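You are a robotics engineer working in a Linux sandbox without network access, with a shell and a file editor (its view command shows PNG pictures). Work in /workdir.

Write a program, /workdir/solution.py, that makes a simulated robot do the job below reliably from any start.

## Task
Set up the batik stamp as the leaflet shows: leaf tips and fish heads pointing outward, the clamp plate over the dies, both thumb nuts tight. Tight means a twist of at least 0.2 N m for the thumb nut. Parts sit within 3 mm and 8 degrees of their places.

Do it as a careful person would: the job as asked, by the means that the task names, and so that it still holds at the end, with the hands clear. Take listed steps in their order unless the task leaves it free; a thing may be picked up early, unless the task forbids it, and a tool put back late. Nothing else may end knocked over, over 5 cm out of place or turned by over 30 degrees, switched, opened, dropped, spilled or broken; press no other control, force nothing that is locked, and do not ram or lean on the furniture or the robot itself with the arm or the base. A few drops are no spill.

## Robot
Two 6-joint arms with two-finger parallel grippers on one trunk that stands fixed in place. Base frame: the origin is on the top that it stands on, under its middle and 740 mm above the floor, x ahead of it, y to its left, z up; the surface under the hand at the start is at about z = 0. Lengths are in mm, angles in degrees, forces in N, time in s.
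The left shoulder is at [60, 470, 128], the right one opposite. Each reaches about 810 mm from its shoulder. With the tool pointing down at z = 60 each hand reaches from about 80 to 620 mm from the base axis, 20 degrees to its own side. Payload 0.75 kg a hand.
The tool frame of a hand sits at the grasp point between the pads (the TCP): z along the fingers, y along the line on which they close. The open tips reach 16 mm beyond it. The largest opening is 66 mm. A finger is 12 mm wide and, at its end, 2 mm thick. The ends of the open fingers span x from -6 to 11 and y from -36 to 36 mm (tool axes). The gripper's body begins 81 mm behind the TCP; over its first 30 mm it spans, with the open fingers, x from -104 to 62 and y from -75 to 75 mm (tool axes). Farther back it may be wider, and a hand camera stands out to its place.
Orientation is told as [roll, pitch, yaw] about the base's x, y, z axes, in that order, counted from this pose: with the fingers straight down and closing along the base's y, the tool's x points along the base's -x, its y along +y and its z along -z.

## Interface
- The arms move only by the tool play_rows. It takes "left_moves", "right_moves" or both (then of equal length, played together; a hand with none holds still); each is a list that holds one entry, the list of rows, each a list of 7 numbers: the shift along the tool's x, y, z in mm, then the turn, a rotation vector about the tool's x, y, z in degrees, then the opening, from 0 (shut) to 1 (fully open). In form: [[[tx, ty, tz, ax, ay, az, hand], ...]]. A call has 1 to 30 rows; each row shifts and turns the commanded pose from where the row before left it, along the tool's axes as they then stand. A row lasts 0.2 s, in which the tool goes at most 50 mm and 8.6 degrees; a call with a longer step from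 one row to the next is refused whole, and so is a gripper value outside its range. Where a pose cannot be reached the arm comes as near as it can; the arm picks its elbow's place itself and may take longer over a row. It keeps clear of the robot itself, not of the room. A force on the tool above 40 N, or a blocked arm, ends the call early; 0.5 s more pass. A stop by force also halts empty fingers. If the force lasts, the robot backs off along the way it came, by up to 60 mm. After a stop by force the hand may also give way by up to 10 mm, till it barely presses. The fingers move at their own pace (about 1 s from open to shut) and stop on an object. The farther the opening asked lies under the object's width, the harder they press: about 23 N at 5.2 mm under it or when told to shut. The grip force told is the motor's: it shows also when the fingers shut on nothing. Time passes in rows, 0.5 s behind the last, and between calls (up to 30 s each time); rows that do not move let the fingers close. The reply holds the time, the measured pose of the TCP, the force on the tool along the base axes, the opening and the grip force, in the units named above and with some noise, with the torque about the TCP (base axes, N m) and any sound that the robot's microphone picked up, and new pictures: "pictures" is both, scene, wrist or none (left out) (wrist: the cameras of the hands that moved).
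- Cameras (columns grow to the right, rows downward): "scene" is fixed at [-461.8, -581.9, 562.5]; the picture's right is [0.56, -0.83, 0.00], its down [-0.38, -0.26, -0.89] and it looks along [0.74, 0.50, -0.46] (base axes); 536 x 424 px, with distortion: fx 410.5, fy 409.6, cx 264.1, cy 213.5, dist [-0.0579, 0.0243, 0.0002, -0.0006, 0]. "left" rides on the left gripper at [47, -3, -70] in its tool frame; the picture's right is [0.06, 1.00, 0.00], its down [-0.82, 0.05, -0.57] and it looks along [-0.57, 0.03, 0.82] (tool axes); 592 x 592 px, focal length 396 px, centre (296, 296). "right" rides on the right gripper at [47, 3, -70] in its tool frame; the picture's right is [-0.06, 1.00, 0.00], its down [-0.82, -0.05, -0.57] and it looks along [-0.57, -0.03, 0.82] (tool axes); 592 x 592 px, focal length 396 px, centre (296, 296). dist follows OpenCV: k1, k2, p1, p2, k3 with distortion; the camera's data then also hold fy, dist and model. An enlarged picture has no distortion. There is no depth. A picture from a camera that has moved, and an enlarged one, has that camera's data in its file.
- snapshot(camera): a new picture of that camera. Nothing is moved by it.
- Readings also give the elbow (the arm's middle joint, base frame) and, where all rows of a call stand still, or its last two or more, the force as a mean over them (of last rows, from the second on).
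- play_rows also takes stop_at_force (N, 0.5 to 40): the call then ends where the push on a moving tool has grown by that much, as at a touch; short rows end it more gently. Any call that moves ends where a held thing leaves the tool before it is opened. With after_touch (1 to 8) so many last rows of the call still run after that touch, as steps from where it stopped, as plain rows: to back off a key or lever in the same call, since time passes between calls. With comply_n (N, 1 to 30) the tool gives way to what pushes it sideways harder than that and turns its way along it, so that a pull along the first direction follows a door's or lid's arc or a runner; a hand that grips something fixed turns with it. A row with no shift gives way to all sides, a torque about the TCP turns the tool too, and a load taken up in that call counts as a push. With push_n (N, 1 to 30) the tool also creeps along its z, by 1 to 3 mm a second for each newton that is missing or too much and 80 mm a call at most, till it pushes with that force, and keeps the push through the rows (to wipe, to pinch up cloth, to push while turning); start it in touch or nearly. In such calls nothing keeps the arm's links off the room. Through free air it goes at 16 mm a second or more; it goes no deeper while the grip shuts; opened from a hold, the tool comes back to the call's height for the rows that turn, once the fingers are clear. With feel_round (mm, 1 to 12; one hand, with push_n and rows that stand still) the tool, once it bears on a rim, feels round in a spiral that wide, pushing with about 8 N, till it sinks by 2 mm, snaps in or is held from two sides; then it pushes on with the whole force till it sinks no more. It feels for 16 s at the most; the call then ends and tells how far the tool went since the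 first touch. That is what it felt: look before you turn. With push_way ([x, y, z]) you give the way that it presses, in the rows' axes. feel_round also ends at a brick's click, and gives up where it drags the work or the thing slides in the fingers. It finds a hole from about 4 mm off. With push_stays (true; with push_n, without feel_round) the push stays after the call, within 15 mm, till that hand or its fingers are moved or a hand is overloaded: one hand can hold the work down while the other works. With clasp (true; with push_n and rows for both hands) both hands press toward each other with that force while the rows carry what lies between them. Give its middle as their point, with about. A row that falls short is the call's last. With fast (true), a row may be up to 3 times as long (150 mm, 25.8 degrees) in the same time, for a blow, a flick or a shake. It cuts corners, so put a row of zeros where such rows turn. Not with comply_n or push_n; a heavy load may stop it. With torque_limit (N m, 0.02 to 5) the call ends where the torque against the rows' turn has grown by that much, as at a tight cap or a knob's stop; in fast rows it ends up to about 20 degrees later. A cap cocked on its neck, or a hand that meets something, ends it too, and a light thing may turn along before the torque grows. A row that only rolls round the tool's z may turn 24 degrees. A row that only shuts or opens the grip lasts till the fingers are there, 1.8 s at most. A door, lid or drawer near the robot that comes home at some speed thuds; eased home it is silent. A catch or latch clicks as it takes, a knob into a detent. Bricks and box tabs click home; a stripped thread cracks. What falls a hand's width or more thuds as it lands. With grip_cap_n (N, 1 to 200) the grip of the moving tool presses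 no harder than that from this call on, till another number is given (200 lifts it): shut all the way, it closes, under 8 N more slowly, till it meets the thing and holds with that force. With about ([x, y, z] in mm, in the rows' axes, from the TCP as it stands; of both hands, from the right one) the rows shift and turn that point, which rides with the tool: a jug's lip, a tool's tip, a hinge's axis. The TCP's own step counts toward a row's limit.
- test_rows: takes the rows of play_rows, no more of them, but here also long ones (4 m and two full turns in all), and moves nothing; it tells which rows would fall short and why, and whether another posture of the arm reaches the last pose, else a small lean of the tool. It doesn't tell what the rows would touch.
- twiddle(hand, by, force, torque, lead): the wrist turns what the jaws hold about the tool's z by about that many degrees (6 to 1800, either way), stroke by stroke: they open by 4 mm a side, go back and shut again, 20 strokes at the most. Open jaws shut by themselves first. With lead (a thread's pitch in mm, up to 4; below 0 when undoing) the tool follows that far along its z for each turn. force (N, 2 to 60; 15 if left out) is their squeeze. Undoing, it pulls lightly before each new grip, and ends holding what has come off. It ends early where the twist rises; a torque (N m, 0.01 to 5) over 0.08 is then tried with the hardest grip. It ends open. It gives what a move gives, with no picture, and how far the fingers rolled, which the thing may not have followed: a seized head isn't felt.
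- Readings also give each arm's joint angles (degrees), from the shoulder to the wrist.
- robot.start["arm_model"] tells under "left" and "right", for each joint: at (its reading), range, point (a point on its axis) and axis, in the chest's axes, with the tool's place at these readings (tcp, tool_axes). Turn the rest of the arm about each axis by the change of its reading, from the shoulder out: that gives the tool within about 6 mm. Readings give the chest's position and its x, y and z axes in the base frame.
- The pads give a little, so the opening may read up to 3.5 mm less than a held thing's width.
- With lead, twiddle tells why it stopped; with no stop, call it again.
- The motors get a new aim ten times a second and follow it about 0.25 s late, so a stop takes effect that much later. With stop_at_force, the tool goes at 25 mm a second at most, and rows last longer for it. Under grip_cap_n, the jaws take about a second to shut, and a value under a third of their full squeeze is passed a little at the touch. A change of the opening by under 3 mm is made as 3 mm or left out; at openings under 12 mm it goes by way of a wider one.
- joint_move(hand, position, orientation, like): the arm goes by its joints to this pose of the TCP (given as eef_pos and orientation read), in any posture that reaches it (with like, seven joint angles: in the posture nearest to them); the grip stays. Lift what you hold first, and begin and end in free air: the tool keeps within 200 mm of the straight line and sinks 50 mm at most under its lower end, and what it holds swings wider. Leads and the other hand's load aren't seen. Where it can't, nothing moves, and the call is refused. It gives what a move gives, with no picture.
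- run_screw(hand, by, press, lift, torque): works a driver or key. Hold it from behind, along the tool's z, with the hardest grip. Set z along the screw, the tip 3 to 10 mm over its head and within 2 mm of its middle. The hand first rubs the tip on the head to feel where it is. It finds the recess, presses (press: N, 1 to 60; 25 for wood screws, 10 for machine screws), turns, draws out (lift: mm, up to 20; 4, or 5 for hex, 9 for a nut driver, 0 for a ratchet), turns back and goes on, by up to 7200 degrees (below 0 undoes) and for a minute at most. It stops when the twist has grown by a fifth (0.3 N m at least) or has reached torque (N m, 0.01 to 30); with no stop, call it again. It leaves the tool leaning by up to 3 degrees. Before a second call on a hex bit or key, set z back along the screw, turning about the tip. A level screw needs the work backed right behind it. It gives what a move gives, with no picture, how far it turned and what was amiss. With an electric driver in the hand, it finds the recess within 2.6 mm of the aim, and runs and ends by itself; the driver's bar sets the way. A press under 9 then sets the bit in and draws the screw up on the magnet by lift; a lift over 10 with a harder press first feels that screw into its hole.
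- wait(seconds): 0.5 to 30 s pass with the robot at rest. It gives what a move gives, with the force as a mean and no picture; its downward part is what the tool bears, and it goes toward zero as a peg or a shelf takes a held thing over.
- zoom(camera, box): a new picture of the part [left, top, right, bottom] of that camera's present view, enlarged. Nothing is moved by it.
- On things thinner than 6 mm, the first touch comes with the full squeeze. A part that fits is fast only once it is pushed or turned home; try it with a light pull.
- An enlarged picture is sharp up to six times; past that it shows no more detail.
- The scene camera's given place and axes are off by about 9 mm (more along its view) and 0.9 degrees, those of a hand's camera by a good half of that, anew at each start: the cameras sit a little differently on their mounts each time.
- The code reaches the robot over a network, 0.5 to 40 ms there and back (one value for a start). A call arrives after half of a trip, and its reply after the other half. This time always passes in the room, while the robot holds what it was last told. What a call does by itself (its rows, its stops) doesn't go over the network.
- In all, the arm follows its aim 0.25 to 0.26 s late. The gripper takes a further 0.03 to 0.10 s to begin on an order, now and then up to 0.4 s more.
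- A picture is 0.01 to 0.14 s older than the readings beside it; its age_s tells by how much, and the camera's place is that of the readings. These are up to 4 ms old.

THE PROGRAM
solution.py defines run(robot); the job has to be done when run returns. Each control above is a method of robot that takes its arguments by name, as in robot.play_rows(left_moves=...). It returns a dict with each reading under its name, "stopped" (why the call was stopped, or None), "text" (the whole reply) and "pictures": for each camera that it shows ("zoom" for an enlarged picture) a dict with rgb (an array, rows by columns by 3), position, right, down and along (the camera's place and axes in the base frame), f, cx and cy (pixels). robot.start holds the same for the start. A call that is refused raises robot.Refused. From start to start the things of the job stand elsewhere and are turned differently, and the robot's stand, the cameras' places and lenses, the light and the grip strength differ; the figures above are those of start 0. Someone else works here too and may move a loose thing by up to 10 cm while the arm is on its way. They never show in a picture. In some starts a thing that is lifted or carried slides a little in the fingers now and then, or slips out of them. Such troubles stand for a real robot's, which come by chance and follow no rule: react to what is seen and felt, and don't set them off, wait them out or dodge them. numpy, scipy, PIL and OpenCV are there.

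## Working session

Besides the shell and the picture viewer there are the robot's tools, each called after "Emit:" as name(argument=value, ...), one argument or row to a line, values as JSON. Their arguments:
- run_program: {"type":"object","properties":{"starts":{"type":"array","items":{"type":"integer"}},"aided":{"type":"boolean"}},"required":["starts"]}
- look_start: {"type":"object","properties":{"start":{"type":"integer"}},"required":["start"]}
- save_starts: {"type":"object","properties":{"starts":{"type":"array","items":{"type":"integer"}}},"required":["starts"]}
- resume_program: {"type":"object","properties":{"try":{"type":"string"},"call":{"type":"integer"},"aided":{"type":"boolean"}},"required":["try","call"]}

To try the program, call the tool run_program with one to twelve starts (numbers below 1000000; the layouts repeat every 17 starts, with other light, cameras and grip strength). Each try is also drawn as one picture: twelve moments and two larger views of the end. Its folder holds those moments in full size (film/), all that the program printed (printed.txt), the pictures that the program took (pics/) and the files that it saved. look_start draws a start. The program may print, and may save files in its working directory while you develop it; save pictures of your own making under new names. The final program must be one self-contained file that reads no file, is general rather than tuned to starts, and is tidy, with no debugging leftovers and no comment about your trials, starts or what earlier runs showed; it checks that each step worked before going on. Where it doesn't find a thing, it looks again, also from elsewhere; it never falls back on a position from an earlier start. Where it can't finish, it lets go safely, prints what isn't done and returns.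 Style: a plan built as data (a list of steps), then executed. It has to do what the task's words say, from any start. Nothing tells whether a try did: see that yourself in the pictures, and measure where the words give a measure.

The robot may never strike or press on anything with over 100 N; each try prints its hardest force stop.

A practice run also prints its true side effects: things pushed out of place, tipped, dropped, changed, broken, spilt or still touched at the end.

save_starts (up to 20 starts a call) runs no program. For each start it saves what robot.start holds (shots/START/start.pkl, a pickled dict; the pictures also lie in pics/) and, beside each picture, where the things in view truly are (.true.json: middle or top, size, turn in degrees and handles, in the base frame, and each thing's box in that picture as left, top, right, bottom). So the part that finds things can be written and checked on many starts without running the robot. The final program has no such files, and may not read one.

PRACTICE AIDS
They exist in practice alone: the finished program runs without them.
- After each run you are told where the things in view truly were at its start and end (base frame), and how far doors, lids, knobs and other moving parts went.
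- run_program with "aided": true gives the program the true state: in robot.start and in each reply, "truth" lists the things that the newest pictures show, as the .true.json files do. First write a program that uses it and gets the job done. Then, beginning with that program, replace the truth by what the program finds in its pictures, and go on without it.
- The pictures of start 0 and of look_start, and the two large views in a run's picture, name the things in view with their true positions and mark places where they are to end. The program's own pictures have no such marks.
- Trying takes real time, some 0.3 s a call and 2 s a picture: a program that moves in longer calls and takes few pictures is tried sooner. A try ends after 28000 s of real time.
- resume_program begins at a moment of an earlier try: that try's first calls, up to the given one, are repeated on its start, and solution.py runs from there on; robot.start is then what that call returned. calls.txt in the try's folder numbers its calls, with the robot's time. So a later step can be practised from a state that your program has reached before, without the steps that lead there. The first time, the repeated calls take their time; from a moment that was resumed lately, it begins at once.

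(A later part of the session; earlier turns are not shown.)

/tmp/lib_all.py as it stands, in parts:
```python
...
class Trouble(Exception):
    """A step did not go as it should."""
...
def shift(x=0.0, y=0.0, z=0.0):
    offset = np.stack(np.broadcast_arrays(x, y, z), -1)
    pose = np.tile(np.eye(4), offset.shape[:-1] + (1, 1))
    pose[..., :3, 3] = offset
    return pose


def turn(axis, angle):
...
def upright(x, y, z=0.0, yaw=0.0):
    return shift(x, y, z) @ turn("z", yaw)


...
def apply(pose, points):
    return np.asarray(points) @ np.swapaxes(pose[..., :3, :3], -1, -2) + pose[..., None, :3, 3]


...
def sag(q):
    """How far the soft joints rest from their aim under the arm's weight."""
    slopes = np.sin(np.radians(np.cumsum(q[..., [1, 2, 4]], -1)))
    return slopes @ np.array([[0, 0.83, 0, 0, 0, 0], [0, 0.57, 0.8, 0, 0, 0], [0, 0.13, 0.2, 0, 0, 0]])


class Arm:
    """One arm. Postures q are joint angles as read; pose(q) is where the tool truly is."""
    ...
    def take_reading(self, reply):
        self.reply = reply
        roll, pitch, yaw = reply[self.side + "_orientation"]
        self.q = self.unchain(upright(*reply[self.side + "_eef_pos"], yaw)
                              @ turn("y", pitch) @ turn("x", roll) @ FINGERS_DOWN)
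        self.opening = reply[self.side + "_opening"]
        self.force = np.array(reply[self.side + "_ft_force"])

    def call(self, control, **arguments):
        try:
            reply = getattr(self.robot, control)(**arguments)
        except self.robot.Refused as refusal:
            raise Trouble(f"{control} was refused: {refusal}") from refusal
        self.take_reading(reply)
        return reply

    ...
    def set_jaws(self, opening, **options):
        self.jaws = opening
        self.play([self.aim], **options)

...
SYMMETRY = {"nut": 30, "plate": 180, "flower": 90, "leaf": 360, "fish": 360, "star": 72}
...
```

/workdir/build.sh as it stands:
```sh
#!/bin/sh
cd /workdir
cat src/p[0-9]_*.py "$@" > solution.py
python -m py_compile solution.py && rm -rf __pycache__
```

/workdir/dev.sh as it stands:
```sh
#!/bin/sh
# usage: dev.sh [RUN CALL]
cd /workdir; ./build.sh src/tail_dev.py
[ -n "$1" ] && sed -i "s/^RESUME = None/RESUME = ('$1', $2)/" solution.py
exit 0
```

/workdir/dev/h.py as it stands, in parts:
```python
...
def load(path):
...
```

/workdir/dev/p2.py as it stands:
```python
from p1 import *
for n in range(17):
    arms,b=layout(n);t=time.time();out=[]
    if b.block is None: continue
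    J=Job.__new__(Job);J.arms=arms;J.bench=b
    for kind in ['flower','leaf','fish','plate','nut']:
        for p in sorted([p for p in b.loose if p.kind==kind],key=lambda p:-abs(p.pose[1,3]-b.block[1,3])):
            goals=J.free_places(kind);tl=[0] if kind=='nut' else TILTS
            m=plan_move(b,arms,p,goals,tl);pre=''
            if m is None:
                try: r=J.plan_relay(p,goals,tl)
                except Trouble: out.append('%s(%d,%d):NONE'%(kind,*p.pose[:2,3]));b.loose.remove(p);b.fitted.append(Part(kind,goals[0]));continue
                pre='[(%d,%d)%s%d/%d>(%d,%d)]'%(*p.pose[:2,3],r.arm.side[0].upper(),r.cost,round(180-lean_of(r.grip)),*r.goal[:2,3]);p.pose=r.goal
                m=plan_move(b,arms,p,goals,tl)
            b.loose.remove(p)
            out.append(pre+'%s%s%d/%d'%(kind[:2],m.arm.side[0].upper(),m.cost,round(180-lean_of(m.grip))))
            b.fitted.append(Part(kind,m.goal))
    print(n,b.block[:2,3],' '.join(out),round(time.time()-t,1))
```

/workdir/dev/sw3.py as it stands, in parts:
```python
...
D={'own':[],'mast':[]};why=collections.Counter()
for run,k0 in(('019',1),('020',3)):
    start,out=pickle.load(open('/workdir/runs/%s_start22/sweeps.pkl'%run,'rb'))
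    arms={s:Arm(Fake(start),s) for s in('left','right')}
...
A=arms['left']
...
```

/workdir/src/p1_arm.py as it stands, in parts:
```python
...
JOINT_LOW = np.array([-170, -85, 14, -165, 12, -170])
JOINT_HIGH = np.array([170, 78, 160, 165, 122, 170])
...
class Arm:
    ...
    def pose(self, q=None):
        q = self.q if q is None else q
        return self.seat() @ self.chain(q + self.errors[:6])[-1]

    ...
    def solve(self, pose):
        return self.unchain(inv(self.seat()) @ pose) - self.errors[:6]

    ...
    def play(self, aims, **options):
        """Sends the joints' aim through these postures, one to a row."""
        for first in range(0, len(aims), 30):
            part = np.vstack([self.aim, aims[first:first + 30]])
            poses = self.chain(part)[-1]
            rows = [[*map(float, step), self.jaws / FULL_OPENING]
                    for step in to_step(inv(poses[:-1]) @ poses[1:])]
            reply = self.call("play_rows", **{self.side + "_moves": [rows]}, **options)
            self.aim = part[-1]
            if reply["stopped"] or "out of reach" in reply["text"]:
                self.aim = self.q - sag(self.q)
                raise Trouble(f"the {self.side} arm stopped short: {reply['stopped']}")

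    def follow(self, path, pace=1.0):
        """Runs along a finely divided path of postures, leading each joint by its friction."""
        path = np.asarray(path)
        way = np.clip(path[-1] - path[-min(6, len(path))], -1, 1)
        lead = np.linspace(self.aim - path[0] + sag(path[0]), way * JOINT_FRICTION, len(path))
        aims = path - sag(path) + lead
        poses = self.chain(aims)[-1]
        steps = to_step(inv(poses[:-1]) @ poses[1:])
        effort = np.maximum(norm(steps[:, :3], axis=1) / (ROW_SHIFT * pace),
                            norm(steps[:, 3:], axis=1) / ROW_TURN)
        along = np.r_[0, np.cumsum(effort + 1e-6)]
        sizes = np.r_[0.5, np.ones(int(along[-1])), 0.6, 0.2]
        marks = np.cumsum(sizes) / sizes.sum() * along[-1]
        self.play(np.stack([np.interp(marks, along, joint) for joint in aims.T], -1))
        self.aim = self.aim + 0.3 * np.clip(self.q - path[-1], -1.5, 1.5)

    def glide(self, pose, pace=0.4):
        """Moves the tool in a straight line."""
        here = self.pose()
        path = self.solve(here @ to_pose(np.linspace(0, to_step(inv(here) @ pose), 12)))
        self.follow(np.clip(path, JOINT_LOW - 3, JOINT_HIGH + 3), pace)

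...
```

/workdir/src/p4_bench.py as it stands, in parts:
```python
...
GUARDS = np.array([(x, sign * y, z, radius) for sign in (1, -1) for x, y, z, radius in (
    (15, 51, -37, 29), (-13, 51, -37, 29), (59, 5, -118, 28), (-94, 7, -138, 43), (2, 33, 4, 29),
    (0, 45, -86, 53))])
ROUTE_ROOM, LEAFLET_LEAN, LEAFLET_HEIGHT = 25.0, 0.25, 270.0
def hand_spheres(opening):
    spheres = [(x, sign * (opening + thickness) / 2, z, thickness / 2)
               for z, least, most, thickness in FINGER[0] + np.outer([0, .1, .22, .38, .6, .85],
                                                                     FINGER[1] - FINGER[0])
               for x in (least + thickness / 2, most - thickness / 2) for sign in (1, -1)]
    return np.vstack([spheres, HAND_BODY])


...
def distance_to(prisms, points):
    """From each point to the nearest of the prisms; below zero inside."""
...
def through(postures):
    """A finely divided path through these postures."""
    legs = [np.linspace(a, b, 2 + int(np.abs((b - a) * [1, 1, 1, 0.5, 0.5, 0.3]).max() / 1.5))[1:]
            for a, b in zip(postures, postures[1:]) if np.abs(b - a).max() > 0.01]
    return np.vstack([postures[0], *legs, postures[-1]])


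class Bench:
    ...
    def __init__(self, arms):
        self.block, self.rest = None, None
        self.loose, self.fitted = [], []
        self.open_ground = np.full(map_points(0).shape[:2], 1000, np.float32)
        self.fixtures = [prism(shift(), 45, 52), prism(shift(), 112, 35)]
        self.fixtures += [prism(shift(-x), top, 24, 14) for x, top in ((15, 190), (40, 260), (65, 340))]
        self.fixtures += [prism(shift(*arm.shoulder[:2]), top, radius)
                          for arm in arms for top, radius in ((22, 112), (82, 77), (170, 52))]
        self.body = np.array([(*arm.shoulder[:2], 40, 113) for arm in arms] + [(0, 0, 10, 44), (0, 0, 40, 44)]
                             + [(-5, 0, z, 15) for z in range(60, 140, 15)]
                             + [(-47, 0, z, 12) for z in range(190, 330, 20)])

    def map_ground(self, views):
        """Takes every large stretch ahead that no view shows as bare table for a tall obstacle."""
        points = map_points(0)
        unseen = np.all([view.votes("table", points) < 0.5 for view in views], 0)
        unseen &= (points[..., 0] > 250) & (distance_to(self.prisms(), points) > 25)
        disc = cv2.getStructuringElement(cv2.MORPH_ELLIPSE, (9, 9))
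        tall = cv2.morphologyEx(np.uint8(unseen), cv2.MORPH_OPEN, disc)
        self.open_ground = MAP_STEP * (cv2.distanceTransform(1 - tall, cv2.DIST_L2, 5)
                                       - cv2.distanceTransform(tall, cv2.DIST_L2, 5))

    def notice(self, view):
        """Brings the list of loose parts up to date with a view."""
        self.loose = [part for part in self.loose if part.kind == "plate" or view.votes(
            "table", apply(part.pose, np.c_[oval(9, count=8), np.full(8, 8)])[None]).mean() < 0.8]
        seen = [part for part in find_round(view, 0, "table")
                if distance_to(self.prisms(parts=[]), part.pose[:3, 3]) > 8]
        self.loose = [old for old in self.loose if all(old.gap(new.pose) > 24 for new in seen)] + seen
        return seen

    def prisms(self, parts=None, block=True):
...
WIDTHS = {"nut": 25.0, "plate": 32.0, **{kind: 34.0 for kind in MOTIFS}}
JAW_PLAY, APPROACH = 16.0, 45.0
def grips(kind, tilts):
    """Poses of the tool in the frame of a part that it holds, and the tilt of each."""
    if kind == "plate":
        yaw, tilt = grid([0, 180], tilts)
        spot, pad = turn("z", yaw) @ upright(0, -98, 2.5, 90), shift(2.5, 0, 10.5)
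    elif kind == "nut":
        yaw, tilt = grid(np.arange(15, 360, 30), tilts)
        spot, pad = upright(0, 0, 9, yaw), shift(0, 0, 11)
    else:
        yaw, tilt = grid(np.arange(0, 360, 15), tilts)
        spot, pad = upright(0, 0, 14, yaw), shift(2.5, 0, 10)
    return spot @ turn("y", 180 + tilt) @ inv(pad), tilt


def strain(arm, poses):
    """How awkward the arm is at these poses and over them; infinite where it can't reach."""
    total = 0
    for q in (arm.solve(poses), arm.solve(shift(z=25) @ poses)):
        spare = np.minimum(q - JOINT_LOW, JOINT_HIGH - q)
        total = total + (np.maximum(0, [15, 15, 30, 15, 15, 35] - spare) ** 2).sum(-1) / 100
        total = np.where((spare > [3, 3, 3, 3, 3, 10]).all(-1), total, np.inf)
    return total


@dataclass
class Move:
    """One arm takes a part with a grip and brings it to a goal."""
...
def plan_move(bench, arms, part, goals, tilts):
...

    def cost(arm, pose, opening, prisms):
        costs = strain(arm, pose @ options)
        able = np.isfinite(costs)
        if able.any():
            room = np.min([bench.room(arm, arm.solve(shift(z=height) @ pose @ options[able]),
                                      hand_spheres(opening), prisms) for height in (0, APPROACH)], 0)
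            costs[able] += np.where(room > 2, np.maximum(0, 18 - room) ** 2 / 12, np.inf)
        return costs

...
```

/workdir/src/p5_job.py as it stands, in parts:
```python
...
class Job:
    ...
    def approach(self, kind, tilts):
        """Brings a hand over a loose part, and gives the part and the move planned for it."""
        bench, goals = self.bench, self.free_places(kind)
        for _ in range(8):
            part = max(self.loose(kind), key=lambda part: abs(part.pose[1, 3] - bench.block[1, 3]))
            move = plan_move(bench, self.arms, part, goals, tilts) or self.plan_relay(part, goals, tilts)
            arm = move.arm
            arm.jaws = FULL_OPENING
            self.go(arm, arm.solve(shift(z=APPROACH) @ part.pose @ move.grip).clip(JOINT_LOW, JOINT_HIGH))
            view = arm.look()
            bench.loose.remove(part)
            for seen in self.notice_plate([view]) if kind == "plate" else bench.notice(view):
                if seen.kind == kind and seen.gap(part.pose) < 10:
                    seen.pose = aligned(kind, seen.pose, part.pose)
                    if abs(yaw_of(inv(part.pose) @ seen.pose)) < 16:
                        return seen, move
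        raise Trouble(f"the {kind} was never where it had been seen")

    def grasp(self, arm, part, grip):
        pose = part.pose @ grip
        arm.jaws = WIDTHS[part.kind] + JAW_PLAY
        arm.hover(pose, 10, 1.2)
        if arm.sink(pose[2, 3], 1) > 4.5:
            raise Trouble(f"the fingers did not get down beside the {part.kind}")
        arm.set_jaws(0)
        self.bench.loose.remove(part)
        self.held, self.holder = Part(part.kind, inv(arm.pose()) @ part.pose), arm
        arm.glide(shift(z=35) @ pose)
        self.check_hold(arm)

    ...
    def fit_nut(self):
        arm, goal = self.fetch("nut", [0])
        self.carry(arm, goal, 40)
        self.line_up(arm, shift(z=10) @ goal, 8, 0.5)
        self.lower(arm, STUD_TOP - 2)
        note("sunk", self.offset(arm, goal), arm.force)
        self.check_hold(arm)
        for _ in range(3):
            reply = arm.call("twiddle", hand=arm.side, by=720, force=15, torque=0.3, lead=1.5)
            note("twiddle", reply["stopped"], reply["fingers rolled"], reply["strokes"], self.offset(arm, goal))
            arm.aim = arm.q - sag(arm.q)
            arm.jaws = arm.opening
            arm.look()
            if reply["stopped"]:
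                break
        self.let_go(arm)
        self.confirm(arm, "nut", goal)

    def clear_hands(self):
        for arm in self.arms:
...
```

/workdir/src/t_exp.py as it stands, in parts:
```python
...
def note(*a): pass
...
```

```bash
cd /workdir/dev; sed -i "s/(('019',1),('020',3))/(('019_start22',1),('020_start22',3),('021_start28',3))/; s#runs/%s_start22/sweeps#runs/%s/sweeps#" sw3.py; cat > sw4.py <<'E'
from sw3 import *
Po,ho=np.array([d[0] for d in D['own']]),np.array([d[1] for d in D['own']])
Pm,hm=np.array([d[0] for d in D['mast']]),np.array([d[1] for d in D['mast']])
w=np.where(norm(Po[:,:2,3]-A.shoulder[:2],axis=1)<140,2.,1)
def hand(v):
    S=v.reshape(-1,4);return np.vstack([S,S*[1,-1,1,1]])
def dist(pts,B,S): return (norm(pts[:,:,None]-B[:,:3],axis=-1)-B[:,3]-S[:,3:]).min((1,2))
def body(u):
    own=np.array([(60+u[0],470,u[1],u[2]),(60+u[3],470,u[4],u[5])])
    mast=np.array([(0,0,z,u[6]) for z in(10,40)]+[(u[7],0,z,u[8]) for z in range(60,140,15)]+[(u[9],0,z,u[10]) for z in range(190,330,20)])
    return own,mast
rng=np.random.default_rng(0);best=None
for trial in range(8):
    h0=np.array([(15,51,-37,17),(-13,50,-37,17),(59,5,-118,16),(-94,7,-138,31),(2,30,8,10),(0,45,-86,41)],float).ravel()
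    b0=np.array([5,10,105,5,65,105, 44,-5,15,-47,12.]);u0=np.r_[b0,h0];n=len(b0)
    def room(u):
        S=hand(u[n:]);own,mast=body(u)
        return dist(apply(Po,S[:,:3]),own,S),dist(apply(Pm,S[:,:3]),mast,S)
    def f(u):
        a,b=room(u);return np.r_[w*np.where(ho,a,np.minimum(a,0)),np.where(hm,b,np.minimum(b,0)),0.05*(u-u0)]
    o=least_squares(f,u0+rng.normal(0,6*(trial>0),len(u0)),x_scale=10,loss='soft_l1',f_scale=6,max_nfev=60)
    if best is None or o.cost<best.cost: best=o
o=best;a,b=room(o.x.round())
print(o.x[:n].round(0).tolist(),o.x[n:].round(0).reshape(-1,4).astype(int).tolist())
for r in(a[ho==1],a[(ho==1)&(w>1)],b[hm==1]): print('rms %.1f'%np.sqrt((r**2).mean()),np.percentile(r,[0,2,10,50,90,98,100]).round(1))
print(a[-120:-72].reshape(-1,6).round())
E
python sw4.py
```

```text
[16.0, 48.0, 100.0, -14.0, 52.0, 107.0, 48.0, -7.0, 18.0, -46.0, 14.0] [[14, 52, -34, 13], [-1, 38, -44, 31], [61, 6, -119, 12], [-93, 6, -136, 29], [1, 32, 4, 15], [0, 43, -83, 39]]
rms 5.0 [-23.4 -10.7  -6.4   0.6   6.1   9.1  13.2]
rms 4.3 [-16.5 -10.6  -6.5  -0.2   4.7   6.4   9. ]
rms 4.4 [-17.4  -9.5  -4.9  -0.2   5.   10.7  20.3]
[[ 7.  3.  1. -0.  1.  0.]
 [-2. -4. -7.  1.  2.  0.]
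 [-2. -3. -1.  5.  0.  0.]
 [ 1.  5.  4.  3.  0.  1.]
 [ 3.  4.  4. -1. -2. -3.]
 [-4. -6. -9.  2. -1. -2.]
 [-2. -5. -3.  1. -2.  0.]
 [-0.  3.  3.  2. -1.  0.]]
```

```bash
cd /workdir; python - <<'E'
p='src/p4_bench.py';s=open(p).read()
s=s.replace('''    (15, 51, -37, 29), (-13, 51, -37, 29), (59, 5, -118, 28), (-94, 7, -138, 43), (2, 33, 4, 29),
    (0, 45, -86, 53))])''','''    (14, 52, -34, 17), (-1, 38, -44, 35), (61, 6, -119, 16), (-93, 6, -136, 33), (1, 32, 4, 17),
    (0, 43, -83, 43))])''')
a=s.index("        self.body = np.array(");b=s.index("    def map_ground")
s=s[:a]+'''        self.body = np.array([(*arm.shoulder[:2] + [x, 0], 50, radius)
                              for arm in arms for x, radius in ((16, 100), (-14, 107))]
                             + [(0, 0, z, 52) for z in (10, 40)]
                             + [(-7, 0, z, 22) for z in range(60, 140, 15)]
                             + [(-46, 0, z, 18) for z in range(190, 330, 20)])

'''+s[b:]
s=s.replace("((22, 112), (82, 77), (170, 52))","((22, 106), (82, 77), (170, 52))")
s=s.replace('''        spot, pad = upright(0, 0, 9, yaw), shift(0, 0, 11)''','''        spot, pad = upright(0, 0, 9, yaw) @ shift(0.2 * np.maximum(tilt, 0)), shift(0, 0, 11)''')
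a=s.index("    def cost(arm, pose, opening, prisms):")
s=s[:a]+'''    def cost(arm, poses, over, opening, prisms):
        costs = strain(arm, poses) + strain(arm, over)
        able = np.isfinite(costs)
        if able.any():
            room = np.minimum(*[bench.room(arm, arm.solve(each[able]), hand_spheres(opening), prisms)
                                for each in (poses, over)])
            costs[able] += np.where(room > 1, np.maximum(0, 18 - room) ** 2 / 12, np.inf)
        return costs

    moves, width, picks = [], WIDTHS[part.kind], part.pose @ options
    for arm in arms:
        pick_costs = cost(arm, picks, picks @ shift(z=-APPROACH), width + JAW_PLAY, at_pick)
        for goal in goals if np.isfinite(pick_costs).any() else []:
            for turned in goal @ turn("z", np.arange(0, 360, SYMMETRY[part.kind])):
                costs = pick_costs + 0.25 * np.abs(tilt) + cost(
                    arm, turned @ options, shift(z=30) @ turned @ options, width + 4,
                    at_goal if goal[2, 3] > 30 else at_pick)
                moves.append(Move(costs.min(), arm, options[np.argmin(costs)], turned))
    return min((move for move in moves if np.isfinite(move.cost)), key=lambda move: move.cost, default=None)
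'''
a=s.index("def strain(");b=s.index("@dataclass\nclass Move")
s=s[:a]+'''def strain(arm, poses):
    """How awkward the arm is at these poses; infinite where it can't reach."""
    q = arm.solve(poses)
    spare = np.minimum(q - JOINT_LOW, JOINT_HIGH - q)
    total = (np.maximum(0, [15, 15, 30, 15, 15, 35] - spare) ** 2).sum(-1) / 100
    return np.where((spare > [3, 3, 3, 3, 3, 10]).all(-1), total, np.inf)


'''+s[b:]
open(p,'w').write(s)

p='src/p1_arm.py';s=open(p).read()
s=s.replace('''        """Sends the joints' aim through these postures, one to a row."""''','''        """Sends the joints' aim through these postures, one to a row; tells whether it got through."""''')
s=s.replace('''                raise Trouble(f"the {self.side} arm stopped short: {reply['stopped']}")
''','''                if reply["stopped"]:
                    raise Trouble(f"the {self.side} arm was stopped: {reply['stopped']}")
                note("SHORT", reply["text"][reply["text"].index("out of reach"):][:160])
                return False
        return True
''')
s=s.replace('''        self.play(np.stack([np.interp(marks, along, joint) for joint in aims.T], -1))
''','''        if not self.play(np.stack([np.interp(marks, along, joint) for joint in aims.T], -1)):
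            raise Trouble(f"the {self.side} arm cannot reach that far")
''')
open(p,'w').write(s)

p='src/p5_job.py';s=open(p).read()
s=s.replace("arm.solve(shift(z=APPROACH) @ part.pose @ move.grip).clip(JOINT_LOW, JOINT_HIGH)","arm.solve(part.pose @ move.grip @ shift(z=-APPROACH))")
s=s.replace("        arm.glide(shift(z=35) @ pose)\n","        arm.glide(pose @ shift(z=-40))\n")
s=s.replace("distance_to(self.prisms(parts=[]), part.pose[:3, 3]) > 8","distance_to(self.prisms(parts=[]), part.pose[:3, 3]) > 4")
open(p,'w').write(s)
E
sed -i 's/part.pose\[:3, 3\]) > 8\]/part.pose[:3, 3]) > 4]/' src/p4_bench.py; cd dev; python p2.py
```

```text
0 [ 275. -100.] flL5/20 leL2/10 leL10/30 leR0/0 fiL7/20 fiL14/20 fiR16/30 plR0/0 nuR19/0 nuR0/0 0.7
1 [225. -50.] flR0/0 leL0/0 leL2/10 leL5/20 fiL6/10 fiL6/10 fiR8/0 plR0/0 nuR0/0 0.6
2 [275.   0.] flL3/10 leL0/0 leL0/0 leL1/0 fiL6/10 fiR6/10 fiL11/10 plR0/0 nuR0/0 0.6
3 [ 175. -100.] flR1/0 leL0/0 leR15/10 leR0/0 fiL12/10 fiL12/10 fiR14/20 plR0/0 nuR1/0 nuR0/0 0.8
4 [ 275. -100.] flR5/20 leL4/10 leL10/30 leR0/0 fiL8/20 fiL13/30 fiR10/10 plR0/0 nuR0/0 nuR0/0 0.7
5 [175.   0.] flL0/0 leL4/0 leL0/0 leL0/0 fiL6/10 fiL6/10 fiL8/0 plR0/0 nuL13/0 nuR0/0 1.0
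6 [275.   0.] flL0/0 leL0/0 leL0/0 leL1/0 fiL6/10 fiL6/10 fiL12/10 plR0/0 nuR1/0 [(405,-113)R0/0>(140,0)]nuL0/0 4.8
7 [ 225. -100.] flL5/20 leL0/0 leR2/10 leR0/0 fiL9/10 fiR10/0 fiR6/10 plR0/0 nuR0/0 nuR0/0 0.9
8 [ 175. -100.] flL3/10 leL0/0 leL7/30 leR2/10 fiL7/10 fiR6/10 fiR7/20 plR0/0 nuR1/0 nuR0/0 0.8
9 [ 275. -100.] flR0/0 leL2/10 leL10/30 leR7/20 fiL8/20 fiL13/30 plR0/0 nuR0/0 nuR0/0 0.7
10 [ 275. -100.] flL5/20 leL4/10 leL10/30 leR0/0 fiL7/20 fiR6/10 plR0/0 [(171,-394)R5/20>(280,-320)]nuR0/0 nuR0/0 4.6
11 [225. -50.] flR0/0 leL0/0 leL2/10 leL5/20 fiL6/0 fiL6/10 fiR8/0 plR0/0 [(59,-349)R15/30>(180,-260)]nuR0/0 nuR1/0 2.4
12 [ 275. -100.] flL5/20 leL2/10 leR0/0 leR0/0 fiL7/20 fiL17/10 fiR11/10 plR0/0 nuR21/0 nuR0/0 0.3
13 [175.   0.] flL0/0 leL0/0 leL0/0 leL0/0 fiL7/10 fiL7/0 fiR6/0 plR0/0 nuR2/0 [(16,-238)R0/0>(320,0)]nuL0/0 2.4
14 [275. -50.] flL2/10 leL0/0 leL5/20 leR7/10 fiL6/10 fiL9/0 fiR6/0 plR0/0 nuR0/0 nuR7/0 0.7
15 [225. -50.] flL3/10 leL0/0 leL2/10 leR0/0 fiL6/0 fiL6/10 fiR6/10 plR0/0 nuR0/0 nuR1/0 0.7
16 [ 275. -100.] flL6/20 leL2/10 leL14/30 leR0/0 fiL8/20 fiL13/30 fiR6/10 plR0/0 nuR0/0 nuR0/0 0.7
```

```bash
cd /workdir; ./dev.sh
```

```text
(no output)
```

Emit:
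run_program(
  starts=[22],
  aided=true,
)

```text
start 22: the program ran to its end; ended at 554 s after 256 calls; force stops 0; side effects: none; picture: runs/022_start22/film.png
truly, at the start (base frame, mm): flower die middle [344.0, 89.0, 14.0], turned -100.0 degrees; leaf die middle [206.0, 399.0, 14.0], turned -86.0 degrees; fish die middle [328.0, 313.0, 14.0], turned 83.0 degrees; leaf die middle [55.0, 158.0, 14.0], turned -98.0 degrees; fish die middle [104.0, 240.0, 14.0], turned -79.0 degrees; leaf die middle [440.0, 335.0, 14.0], turned -99.0 degrees; fish die middle [346.0, 168.0, 14.0], turned 103.0 degrees; clamp plate middle [284.0, -276.0, 15.0], turned -89.0 degrees; thumb nut middle [36.0, -92.0, 7.0], turned 93.0 degrees; thumb nut middle [320.0, -22.0, 7.0], turned 89.0 degrees; star die middle [200.0, 336.0, 14.0], turned -80.0 degrees; plate rest middle [284.0, -276.0, 6.0], turned -89.0 degrees; star die middle [202.0, 194.0, 14.0], turned -50.0 degrees
truly, at the end (base frame, mm): flower die middle [175.0, 0.0, 80.0], turned -90.0 degrees; leaf die middle [150.0, -46.0, 80.0], turned 151.0 degrees; fish die middle [123.0, -1.0, 80.0], turned 91.0 degrees; leaf die middle [149.0, 45.0, 80.0], turned 30.0 degrees; fish die middle [201.0, 45.0, 80.0], turned -30.0 degrees; leaf die middle [227.0, 0.0, 80.0], turned -90.0 degrees; fish die middle [202.0, -45.0, 80.0], turned -150.0 degrees; clamp plate middle [176.0, 0.0, 73.0], turned -89.0 degrees; thumb nut middle [174.0, 100.0, 87.0], turned 161.0 degrees; thumb nut middle [320.0, -22.0, 7.0], turned 89.0 degrees; stamp block middle [175.0, 0.0, 45.0], turned -89.0 degrees; star die middle [202.0, 194.0, 14.0], turned -50.0 degrees; star die middle [200.0, 336.0, 14.0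], turned -80.0 degrees; plate rest middle [284.0, -276.0, 6.0], turned -89.0 degrees; leaflet middle [511.0, 14.0, 133.0], turned -93.0 degrees
s)
    ~~~~^^^^^^^^^^^^^^^^^
  File "solution.py", line 1211, in fit_nut
    self.confirm(arm, "nut", goal)
    ~~~~~~~~~~~~^^^^^^^^^^^^^^^^^^
  File "solution.py", line 1165, in confirm
    raise Trouble(f"the {kind} does not sit in its place")
<run_path>.Trouble: the nut does not sit in its place

calls 257 cpu 27
```

```bash
cd /workdir/dev; grep -v "hold\|hover\|^ " ../runs/022_start22/notes.txt | cut -c1-150 | tail -42; python tr.py 022_start22 244 | cut -c1-170; cat > tt.py <<'E'
import sys,pickle
L=pickle.load(open('/workdir/runs/%s/log.pkl'%sys.argv[1],'rb'));name=sys.argv[2];a=int(sys.argv[3]);b=int(sys.argv[4]) if len(sys.argv)>4 else len(L)
old=None
for i in range(a,min(b,len(L))):
    r=L[i][2]
    if isinstance(r,str): continue
    now=[(*map(int,t['centre']),int(t['yaw']),t['tilt']) for t in r.get('truth',[]) if name in t['name']]
    if old is None: old=[]
    new=[t for t in now if t not in old]
    if new: print(i,new,end='; ')
    old=now+old[:8]
print()
E
python tt.py 022_start22 nut 244
```

```text
0 STEP get the bearings
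61 STEP flower die
79 sunk [ 0.14  0.41  0.49  0.83 -0.12 -0.17] [-2.6  4.1  1.4]
82 confirm flower [ 0.28 -0.    0.35  0.01 -0.17 -0.12]
82 STEP leaf die
97 sunk [-0.5  -0.31  0.61 -0.55  0.63  0.02] [-1.2  7.5  2.9]
100 confirm leaf [-0.36 -0.12  0.15 -0.17 -0.49  0.13]
100 STEP leaf die
119 sunk [-0.2   0.89 -0.1   0.99  0.21  0.26] [-1.4  5.   2.2]
122 confirm leaf [ 0.15  0.56 -0.01  0.01 -0.85  0.09]
122 STEP leaf die
140 sunk [ 0.75 -0.3   1.15 -0.44 -2.31 -0.37] [-0.3  0.5  6.2]
143 confirm leaf [-0.17 -0.24 -0.51 -0.03  0.32 -0.51]
143 STEP fish die
163 sunk [ 0.15 -0.03  0.63 -0.94 -0.01 -0.13] [-1.1  7.4  3.2]
166 confirm fish [-0.17 -0.36  0.32 -0.17  0.71 -0.11]
166 STEP fish die
186 sunk [-0.    0.21  0.63  0.72 -0.74  0.37] [-3.6  7.   3.2]
189 confirm fish [0.08 0.5  0.25 0.03 0.56 0.46]
189 STEP fish die
207 caught [ 0.22 -0.25  9.23  0.1   0.09 -0.15] [-1.4  7.4  8.3]
208 STOP play_rows stopped in row 3 (left hand): it sank and bears again, or is held from two sides; the commanded pose is now the measured one
208 sunk [ 0.18  0.22  0.24  0.29  0.44 -0.21] [-0.9  6.2 -1.7]
211 confirm fish [-0.13  0.05  0.2  -0.51  0.4  -0.16]
211 STEP clamp plate
226 sunk [-0.93 -1.14 -3.85 -2.47  0.47  0.03] [-0.7 -5.3  2.9]
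230 confirm plate [-0.8  -0.66  0.36 -0.25 -0.03  0.04]
230 STEP thumb nut
250 sunk [ 0.11  0.31  8.24  0.52 -0.08 -0.29] [-1.   4.6  0.1]
252 STOP twiddle the grip shut on nothing
252 twiddle the grip shut on nothing 300.00 4 [  -5.51    0.03   -3.28    1.8     2.76 -138.14]
256 confirm nut [-1.11 -0.07  5.2   0.38  0.06 10.72]
256 Traceback (most recent call last):
<run_path>.Trouble: the nut does not sit in its place

244 play_ l 11 t472 [175.9 103.1 113.6] [-71.8  18.6  91.6  -2.3  68.5  31.5] o 24.2 F [ 0.5  2.  -0.8]   
245 play_ l 11 t475 [176.4 103.5 111.8] [-71.7  18.9  91.6  -2.3  68.6  31.7] o 24.2 F [-2.   6.4 -2.3]   
246 play_ l 11 t478 [176.2 102.  111.8] [-71.8  19.1  91.3  -2.2  68.7  31.6] o 24.2 F [-0.2  2.5  0.4]   
247 play_ l 11 t480 [176.7 102.7 110.5] [-71.7  19.2  91.5  -2.3  68.6  31.9] o 24.2 F [ 0.2  0.7 -0.5]   
248 play_ l 1 t481 [176.6 102.7 110.5] [-71.7  19.2  91.5  -2.3  68.6  31.8] o 24.2 F [ 0.1  0.7 -0.4] P  
249 play_ l 4 t483 [176.4 103.1 102.2] [-71.7  20.4  91.4  -2.2  68.6  31.8] o 24.2 F [-1.2  5.2 -1.8]   
250 play_ l 1 t483 [176.2 103.  101.8] [-71.7  20.5  91.4  -2.3  68.7  31.8] o 24.2 F [-1.   4.6  0.1]   
251 play_ l 1 t484 [176.1 102.9 101.7] [-71.8  20.5  91.4  -2.3  68.7  31.8] o 24.2 F [ 0.   4.  -0.2] P  
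252 twidd l 0 t549 [170.7  99.5  90.4] [-73.   22.4  91.1  -1.6  68.3 168.5] o 32.4 F [ 0.   3.6 -1.3]  the grip shut on nothing 
253 play_ l 1 t551 [170.7  99.   90.6] [-73.1  22.4  91.1  -1.4  68.2 168.6] o 33.5 F [-0.5  0.1 -0.6] P  
254 play_ l 1 t551 [170.7  99.   90.6] [-73.1  22.4  91.1  -1.4  68.2 168.6] o 33.5 F [-0.5  0.9 -0.5]   
255 play_ l 6 t553 [171.1  98.2 133. ] [-73.1  20.   85.8  -1.5  76.2 168.8] o 32.4 F [-0.7 -0.9 -3.5]   
256 play_ l 1 t554 [171.8  98.4 134.4] [-73.1  19.9  85.7  -1.2  76.2 168.7] o 65.9 F [ 2.1 -1.8 -2.9] P  
244 [(175, 100, 102, 90, 2), (320, -22, 7, 89, 0)]; 245 [(176, 100, 100, 90, 1)]; 246 [(175, 99, 100, 90, 1)]; 247 [(176, 100, 99, 90, 1)]; 249 [(175, 100, 90, 90, 0)]; 252 [(174, 100, 87, 158, 0)]; 253 [(174, 100, 87, 159, 0)]; 255 [(174, 100, 87, 161, 0)]; 
```

```bash
cd /workdir; cat > src/t_head.py <<'E'


import pickle
np.set_printoptions(precision=2, suppress=True, linewidth=200)
def note(*a): print(*a)
def revive(robot, run, side, jaws=0):
    S = pickle.load(open('/workdir/runs/%s/state.pkl' % run, 'rb'))
    L = pickle.load(open('/workdir/runs/%s/log.pkl' % run, 'rb'))
    class F: start = L[0][2]
    arm = Arm(F, side); arm.robot = robot
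    arm.errors, arm.table_hue = S['arms'][side]
    arm.take_reading(robot.start); arm.aim = arm.q - sag(arm.q); arm.jaws = jaws
    return arm, S
def tell(arm, tag, name='nut'):
    r = arm.reply
    print(tag, 't%.0f' % r['clock'], arm.pose()[:3, 3].round(1), 'q6 %.1f' % arm.q[5], 'o', arm.opening, 'F', arm.force, 'Tz', r[arm.side + '_ft_torque'][2],
          [(*map(int, t['centre']), int(t['yaw']), t['tilt']) for t in r.get('truth', []) if name in t['name'] and t['centre'][2] > 50], r['stopped'] or '', r.get('sound', ''))
E
cat > src/t_exp.py <<'E'
def run(robot):
    arm, S = revive(robot, '022_start22', 'left')
    def roll(to, step=22, **kw):
        n = int(np.ceil(abs(to - arm.aim[5]) / step))
        rows = [[0, 0, 0, 0, 0, float((to - arm.aim[5]) / n), arm.jaws / 66]] * n
        r = arm.call('play_rows', left_moves=[rows], **kw)
        arm.aim[5] = arm.q[5] if r['stopped'] else to
        return r
    tell(arm, 'start')
    arm.play(np.linspace(arm.aim, arm.aim + [0, 0.6, 0, 0, 0, 0], 3)[1:]); tell(arm, 'press')
    roll(-150); tell(arm, 'back')
    for k in range(7):
        r = roll(150, torque_limit=0.15); tell(arm, 'turn')
        if r['stopped']: break
        arm.set_jaws(34); roll(-150); tell(arm, ' open')
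        arm.set_jaws(0)
    for k in range(3):
        r = roll(arm.aim[5] + 4, 2); tell(arm, 'more')
E
./build.sh src/t_head.py src/t_exp.py
```

```text
(no output)
```

Emit:
resume_program(
  try="022_start22",
  call=251,
  aided=true,
)

```text
start 22: the program ran to its end; ended at 494 s after 6 calls; force stops 0; side effects: batik stamp nut is still touched; picture: runs/023_start22/film.png
truly, at the start (base frame, mm): flower die middle [344.0, 89.0, 14.0], turned -100.0 degrees; leaf die middle [206.0, 399.0, 14.0], turned -86.0 degrees; fish die middle [328.0, 313.0, 14.0], turned 83.0 degrees; leaf die middle [55.0, 158.0, 14.0], turned -98.0 degrees; fish die middle [104.0, 240.0, 14.0], turned -79.0 degrees; leaf die middle [440.0, 335.0, 14.0], turned -99.0 degrees; fish die middle [346.0, 168.0, 14.0], turned 103.0 degrees; clamp plate middle [284.0, -276.0, 15.0], turned -89.0 degrees; thumb nut middle [36.0, -92.0, 7.0], turned 93.0 degrees; thumb nut middle [320.0, -22.0, 7.0], turned 89.0 degrees; star die middle [200.0, 336.0, 14.0], turned -80.0 degrees; plate rest middle [284.0, -276.0, 6.0], turned -89.0 degrees; star die middle [202.0, 194.0, 14.0], turned -50.0 degrees
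truly, at the end (base frame, mm): flower die middle [175.0, 0.0, 80.0], turned -90.0 degrees; leaf die middle [149.0, -45.0, 80.0], turned 150.0 degrees; fish die middle [123.0, 0.0, 80.0], turned 89.0 degrees; leaf die middle [149.0, 45.0, 80.0], turned 29.0 degrees; fish die middle [201.0, 44.0, 80.0], turned -31.0 degrees; leaf die middle [227.0, -1.0, 80.0], turned -90.0 degrees; fish die middle [201.0, -45.0, 80.0], turned -150.0 degrees; clamp plate middle [175.0, -1.0, 73.0], turned -90.0 degrees; thumb nut middle [176.0, 100.0, 88.0], turned 93.0 degrees; thumb nut middle [320.0, -22.0, 7.0], turned 89.0 degrees; stamp block middle [175.0, 0.0, 45.0], turned -91.0 degrees; plate rest middle [284.0, -276.0, 6.0], turned -89.0 degrees; leaflet middle [511.0, 14.0, 133.0], turned -93.0 degrees
start t484 [176.2 103.  101.5] q6 31.8 o 24.2 F [-0.8  4.1  0.2] Tz -0.05 [(175, 100, 90, 90, 0)]  
press t485 [176.4 103.1  99.7] q6 31.8 o 24.2 F [-1.3  4.6  2.8] Tz -0.03 [(175, 100, 88, 90, 0)]  
back t487 [155.4 101.9  97.4] q6 -97.6 o 0.0 F [-0.7  1.6 -1. ] Tz 0.13 [(176, 100, 88, 93, 0)] stopped in row 7 (left hand): the held thing left the tool; the commanded pose is now the measured one 
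turn t492 [158.3 115.9  98. ] q6 149.2 o 0.0 F [-0.8  1.1 -1. ] Tz 0.0 [(176, 100, 88, 93, 0)] stopped in row 12 (left hand): the torque grew by the amount asked; the commanded pose is now the measured one 
more t493 [158.1 115.9  98. ] q6 152.7 o 0.0 F [-0.5 -1.5  1.3] Tz 0.15 [(176, 100, 88, 93, 0)]  
more t494 [158.2 116.3  97.8] q6 156.7 o 0.0 F [0.2 2.4 1.6] Tz 0.15 [(176, 100, 88, 93, 0)]  
more t494 [158.6 117.2  98.1] q6 160.8 o 0.0 F [-0.1  2.2  1.3] Tz 0.12 [(176, 100, 88, 93, 0)]
```

```bash
cd /workdir; cat > src/t_exp.py <<'E'
def run(robot):
    arm, S = revive(robot, '022_start22', 'left')
    def roll(to, step=22, **kw):
        n = int(np.ceil(abs(to - arm.aim[5]) / step))
        rows = [[0, 0, 0, 0, 0, float((to - arm.aim[5]) / n), arm.jaws / 66]] * n
        r = arm.call('play_rows', left_moves=[rows], **kw)
        arm.aim[5] = arm.q[5] if r['stopped'] else to
        print(to, step, kw, 't%.1f' % r['clock'], arm.pose()[:3, 3].round(1), arm.q.round(1), r['left_ft_torque'], (r['stopped'] or '')[:50])
    arm.set_jaws(40); arm.glide(shift(z=40) @ arm.pose())
    roll(arm.aim[5] + 1, 8); roll(-140, 8); roll(90, 8); roll(-140, 22); roll(140, 22); roll(-140, 14)
    roll(0, 8, torque_limit=0.02); roll(60, 4, torque_limit=0.3);  roll(140, 8, torque_limit=0.3); roll(-140, 22, torque_limit=0.3); roll(140, 22, torque_limit=0.1)
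E
./build.sh src/t_head.py src/t_exp.py
```

```text
(no output)
```

Emit:
resume_program(
  try="022_start22",
  call=251,
  aided=true,
)

```text
start 22: the program ran to its end; ended at 531 s after 13 calls; force stops 0; side effects: none; picture: runs/024_start22/film.png
truly, at the start (base frame, mm): flower die middle [344.0, 89.0, 14.0], turned -100.0 degrees; leaf die middle [206.0, 399.0, 14.0], turned -86.0 degrees; fish die middle [328.0, 313.0, 14.0], turned 83.0 degrees; leaf die middle [55.0, 158.0, 14.0], turned -98.0 degrees; fish die middle [104.0, 240.0, 14.0], turned -79.0 degrees; leaf die middle [440.0, 335.0, 14.0], turned -99.0 degrees; fish die middle [346.0, 168.0, 14.0], turned 103.0 degrees; clamp plate middle [284.0, -276.0, 15.0], turned -89.0 degrees; thumb nut middle [36.0, -92.0, 7.0], turned 93.0 degrees; thumb nut middle [320.0, -22.0, 7.0], turned 89.0 degrees; star die middle [200.0, 336.0, 14.0], turned -80.0 degrees; plate rest middle [284.0, -276.0, 6.0], turned -89.0 degrees; star die middle [202.0, 194.0, 14.0], turned -50.0 degrees
truly, at the end (base frame, mm): flower die middle [175.0, 0.0, 80.0], turned -90.0 degrees; leaf die middle [149.0, -45.0, 80.0], turned 150.0 degrees; fish die middle [123.0, 0.0, 80.0], turned 90.0 degrees; leaf die middle [149.0, 45.0, 80.0], turned 30.0 degrees; fish die middle [201.0, 45.0, 80.0], turned -30.0 degrees; leaf die middle [227.0, 0.0, 80.0], turned -90.0 degrees; fish die middle [201.0, -45.0, 80.0], turned -150.0 degrees; clamp plate middle [175.0, 0.0, 73.0], turned -90.0 degrees; thumb nut middle [175.0, 100.0, 88.0], turned 90.0 degrees; thumb nut middle [320.0, -22.0, 7.0], turned 89.0 degrees; stamp block middle [175.0, 0.0, 45.0], turned -90.0 degrees; star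 die middle [202.0, 194.0, 14.0], turned -50.0 degrees; star die middle [200.0, 336.0, 14.0], turned -80.0 degrees; plate rest middle [284.0, -276.0, 6.0], turned -89.0 degrees; leaflet middle [511.0, 14.0, 133.0], turned -93.0 degrees
32.79421449717856 8 {} t487.8 [175.9 102.8 138.1] [-71.8  18.8  86.4  -2.3  76.1  32.5] [-0.01, -0.08, 0.03] 
-140 8 {} t492.7 [176.1 101.4 140.3] [ -71.8   18.6   86.3   -2.4   75.8 -139.4] [-0.07, -0.11, -0.08] 
90 8 {} t499.2 [176.2 100.9 141.5] [-71.8  18.5  86.2  -2.4  75.8  89.8] [-0.14, -0.06, 0.04] 
-140 22 {} t502.0 [176.6 101.2 141.9] [ -71.8   18.5   86.1   -2.2   76.  -139.2] [0.08, 0.09, -0.06] 
140 22 {} t505.1 [176.1 101.6 142. ] [-71.8  18.4  86.2  -2.3  76.  139.1] [-0.03, 0.09, 0.04] 
-140 14 {} t509.7 [175.9 101.2 142.5] [ -71.8   18.3   86.1   -2.3   76.  -139.6] [-0.1, 0.02, -0.05] 
0 8 {'torque_limit': 0.02} t517.4 [176.4 101.  143.4] [-71.9  18.3  86.   -2.2  76.   -0.6] [0.09, 0.1, 0.08] 
60 4 {'torque_limit': 0.3} t520.9 [176.4 100.6 143.4] [-71.8  18.3  86.   -2.3  75.9  59.7] [0.0, -0.08, 0.05] 
140 8 {'torque_limit': 0.3} t523.5 [175.9 101.4 143.1] [-71.8  18.2  86.2  -2.4  76.  139.8] [-0.1, 0.01, 0.09] 
-140 22 {'torque_limit': 0.3} t526.6 [176.3 101.2 143.2] [ -71.8   18.3   86.1   -2.2   76.  -139.4] [-0.07, 0.04, -0.04] 
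140 22 {'torque_limit': 0.1} t531.1 [176.4 100.3 143.7] [-71.8  18.2  86.   -2.3  75.8 139.5] [0.05, 0.07, 0.07]
```

```bash
cd /workdir; cat > src/t_exp.py <<'E'
def run(robot):
    arm, S = revive(robot, '022_start22', 'left')
    def roll(to, step=22, **kw):
        n = int(np.ceil(abs(to - arm.aim[5]) / step))
        rows = [[0, 0, 0, 0, 0, float((to - arm.aim[5]) / n), arm.jaws / 66]] * n
        r = arm.call('play_rows', left_moves=[rows], **kw)
        arm.aim[5] = arm.q[5] if r['stopped'] else to
        return r
    arm.play(np.linspace(arm.aim, arm.aim + [0, 0.6, 0, 0, 0, 0], 3)[1:]); tell(arm, 'press')
    for k in range(9):
        r = roll(150, 12, torque_limit=0.15); tell(arm, 'turn')
        if r['stopped']: break
        arm.set_jaws(36); roll(-150); tell(arm, ' open')
        arm.set_jaws(0)
    for k in range(5):
        r = roll(arm.aim[5] + 2, 2); tell(arm, 'more')
E
./build.sh src/t_head.py src/t_exp.py
```

```text
(no output)
```

Emit:
resume_program(
  try="022_start22",
  call=251,
  aided=true,
)

```text
start 22: the program ran to its end; ended at 584 s after 35 calls; force stops 0; side effects: batik stamp nut is still touched; picture: runs/025_start22/film.png
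truly, at the start (base frame, mm): flower die middle [344.0, 89.0, 14.0], turned -100.0 degrees; leaf die middle [206.0, 399.0, 14.0], turned -86.0 degrees; fish die middle [328.0, 313.0, 14.0], turned 83.0 degrees; leaf die middle [55.0, 158.0, 14.0], turned -98.0 degrees; fish die middle [104.0, 240.0, 14.0], turned -79.0 degrees; leaf die middle [440.0, 335.0, 14.0], turned -99.0 degrees; fish die middle [346.0, 168.0, 14.0], turned 103.0 degrees; clamp plate middle [284.0, -276.0, 15.0], turned -89.0 degrees; thumb nut middle [36.0, -92.0, 7.0], turned 93.0 degrees; thumb nut middle [320.0, -22.0, 7.0], turned 89.0 degrees; star die middle [200.0, 336.0, 14.0], turned -80.0 degrees; plate rest middle [284.0, -276.0, 6.0], turned -89.0 degrees; star die middle [202.0, 194.0, 14.0], turned -50.0 degrees
truly, at the end (base frame, mm): flower die middle [175.0, 0.0, 80.0], turned -90.0 degrees; leaf die middle [149.0, -45.0, 80.0], turned 150.0 degrees; fish die middle [123.0, 1.0, 80.0], turned 89.0 degrees; leaf die middle [149.0, 46.0, 79.0], turned 29.0 degrees; fish die middle [201.0, 45.0, 80.0], turned -30.0 degrees; leaf die middle [227.0, 0.0, 80.0], turned -90.0 degrees; fish die middle [201.0, -45.0, 80.0], turned -150.0 degrees; clamp plate middle [174.0, 0.0, 73.0], turned -90.0 degrees; thumb nut middle [175.0, 100.0, 82.0], turned 59.0 degrees; thumb nut middle [320.0, -22.0, 7.0], turned 89.0 degrees; stamp block middle [175.0, 0.0, 45.0], turned -90.0 degrees; star die middle [200.0, 336.0, 14.0], turned -80.0 degrees; plate rest middle [284.0, -276.0, 6.0], turned -89.0 degrees; leaflet middle [511.0, 14.0, 133.0], turned -93.0 degrees
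press t485 [176.3 102.9  99.7] q6 31.8 o 24.2 F [-0.6  5.1  2.4] Tz -0.04 [(175, 100, 88, 90, 0)]  
turn t489 [176.7  99.6  99.3] q6 149.4 o 24.2 F [ 0.8 -2.4  1.9] Tz 0.09 [(174, 100, 88, -28, 0)]  
 open t493 [175.6 101.   98.5] q6 -149.5 o 36.3 F [-0.8  0.3  1.8] Tz -0.04 [(174, 100, 88, -28, 0)]  
turn t502 [175.9 101.3  97.9] q6 149.1 o 24.2 F [-0.4  1.2  0.5] Tz 0.14 [(176, 100, 87, 33, 0)]  
 open t506 [175.2 101.3  97.5] q6 -149.3 o 36.3 F [-0.9  2.   1. ] Tz -0.07 [(176, 100, 87, 32, 0)]  
turn t514 [175.6 101.1  96.6] q6 149.4 o 24.2 F [-1.   0.9 -0.1] Tz 0.12 [(175, 100, 86, 93, 0)]  
 open t519 [175.2 101.7  96.6] q6 -149.4 o 36.3 F [ 0.4 -1.3  1.7] Tz -0.07 [(175, 100, 86, 93, 0)]  
turn t528 [175.  101.4  96. ] q6 149.5 o 24.2 F [-0.4 -0.4 -0.5] Tz 0.16 [(175, 100, 85, 153, 0)]  
 open t533 [175.1 102.   96.2] q6 -149.8 o 36.3 F [0.  0.4 0.4] Tz -0.06 [(175, 100, 85, 152, 0)]  
turn t542 [174.8 101.6  95.8] q6 149.3 o 24.2 F [-0.8  0.6 -0.1] Tz 0.08 [(175, 100, 84, -148, 0)]  
 open t546 [174.9 102.2  95.9] q6 -149.4 o 36.3 F [0.2 1.1 0. ] Tz -0.11 [(175, 100, 84, -148, 0)]  
turn t554 [175.  101.9  95.3] q6 149.2 o 24.2 F [-2.1  0.5  0.2] Tz 0.12 [(176, 100, 84, -88, 0)]  
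 open t559 [175.3 102.   95.5] q6 -149.9 o 36.3 F [ 0.6 -2.1  0.6] Tz -0.03 [(176, 100, 83, -88, 0)]  
turn t567 [174.8 101.6  95.3] q6 149.2 o 24.2 F [ 0.5 -3.2 -0.3] Tz 0.13 [(175, 100, 83, -28, 0)]  
 open t571 [174.5 101.6  95.6] q6 -149.5 o 36.3 F [ 0.6 -2.6  0.6] Tz -0.09 [(175, 100, 83, -29, 0)]  
turn t580 [174.9 100.8  95.3] q6 119.9 o 24.2 F [-0.1  0.8  0.3] Tz -0.33 [(174, 100, 82, 61, 0)] stopped in row 24 (left hand): the torque grew by the amount asked; the commanded pose is now the measured one 
more t581 [175.1 100.9  95.3] q6 120.0 o 24.2 F [-0.7  2.6 -1.3] Tz 0.34 [(174, 100, 82, 61, 0)]  
more t581 [175.6 101.1  95.3] q6 122.2 o 24.2 F [-1.   2.8 -0.3] Tz 0.28 [(175, 100, 82, 60, 0)]  
more t582 [175.8 101.1  95.3] q6 124.0 o 24.2 F [-1.   3.1 -0.5] Tz 0.48 [(175, 100, 82, 60, 0)]  
more t583 [176.1 101.1  95.3] q6 125.6 o 24.2 F [-0.4  1.1 -0.3] Tz 0.56 [(175, 100, 82, 60, 0)]  
more t584 [176.3 101.   95.1] q6 127.8 o 24.2 F [-0.1  4.3 -0.2] Tz 0.53 [(175, 100, 82, 59, 0)]
```

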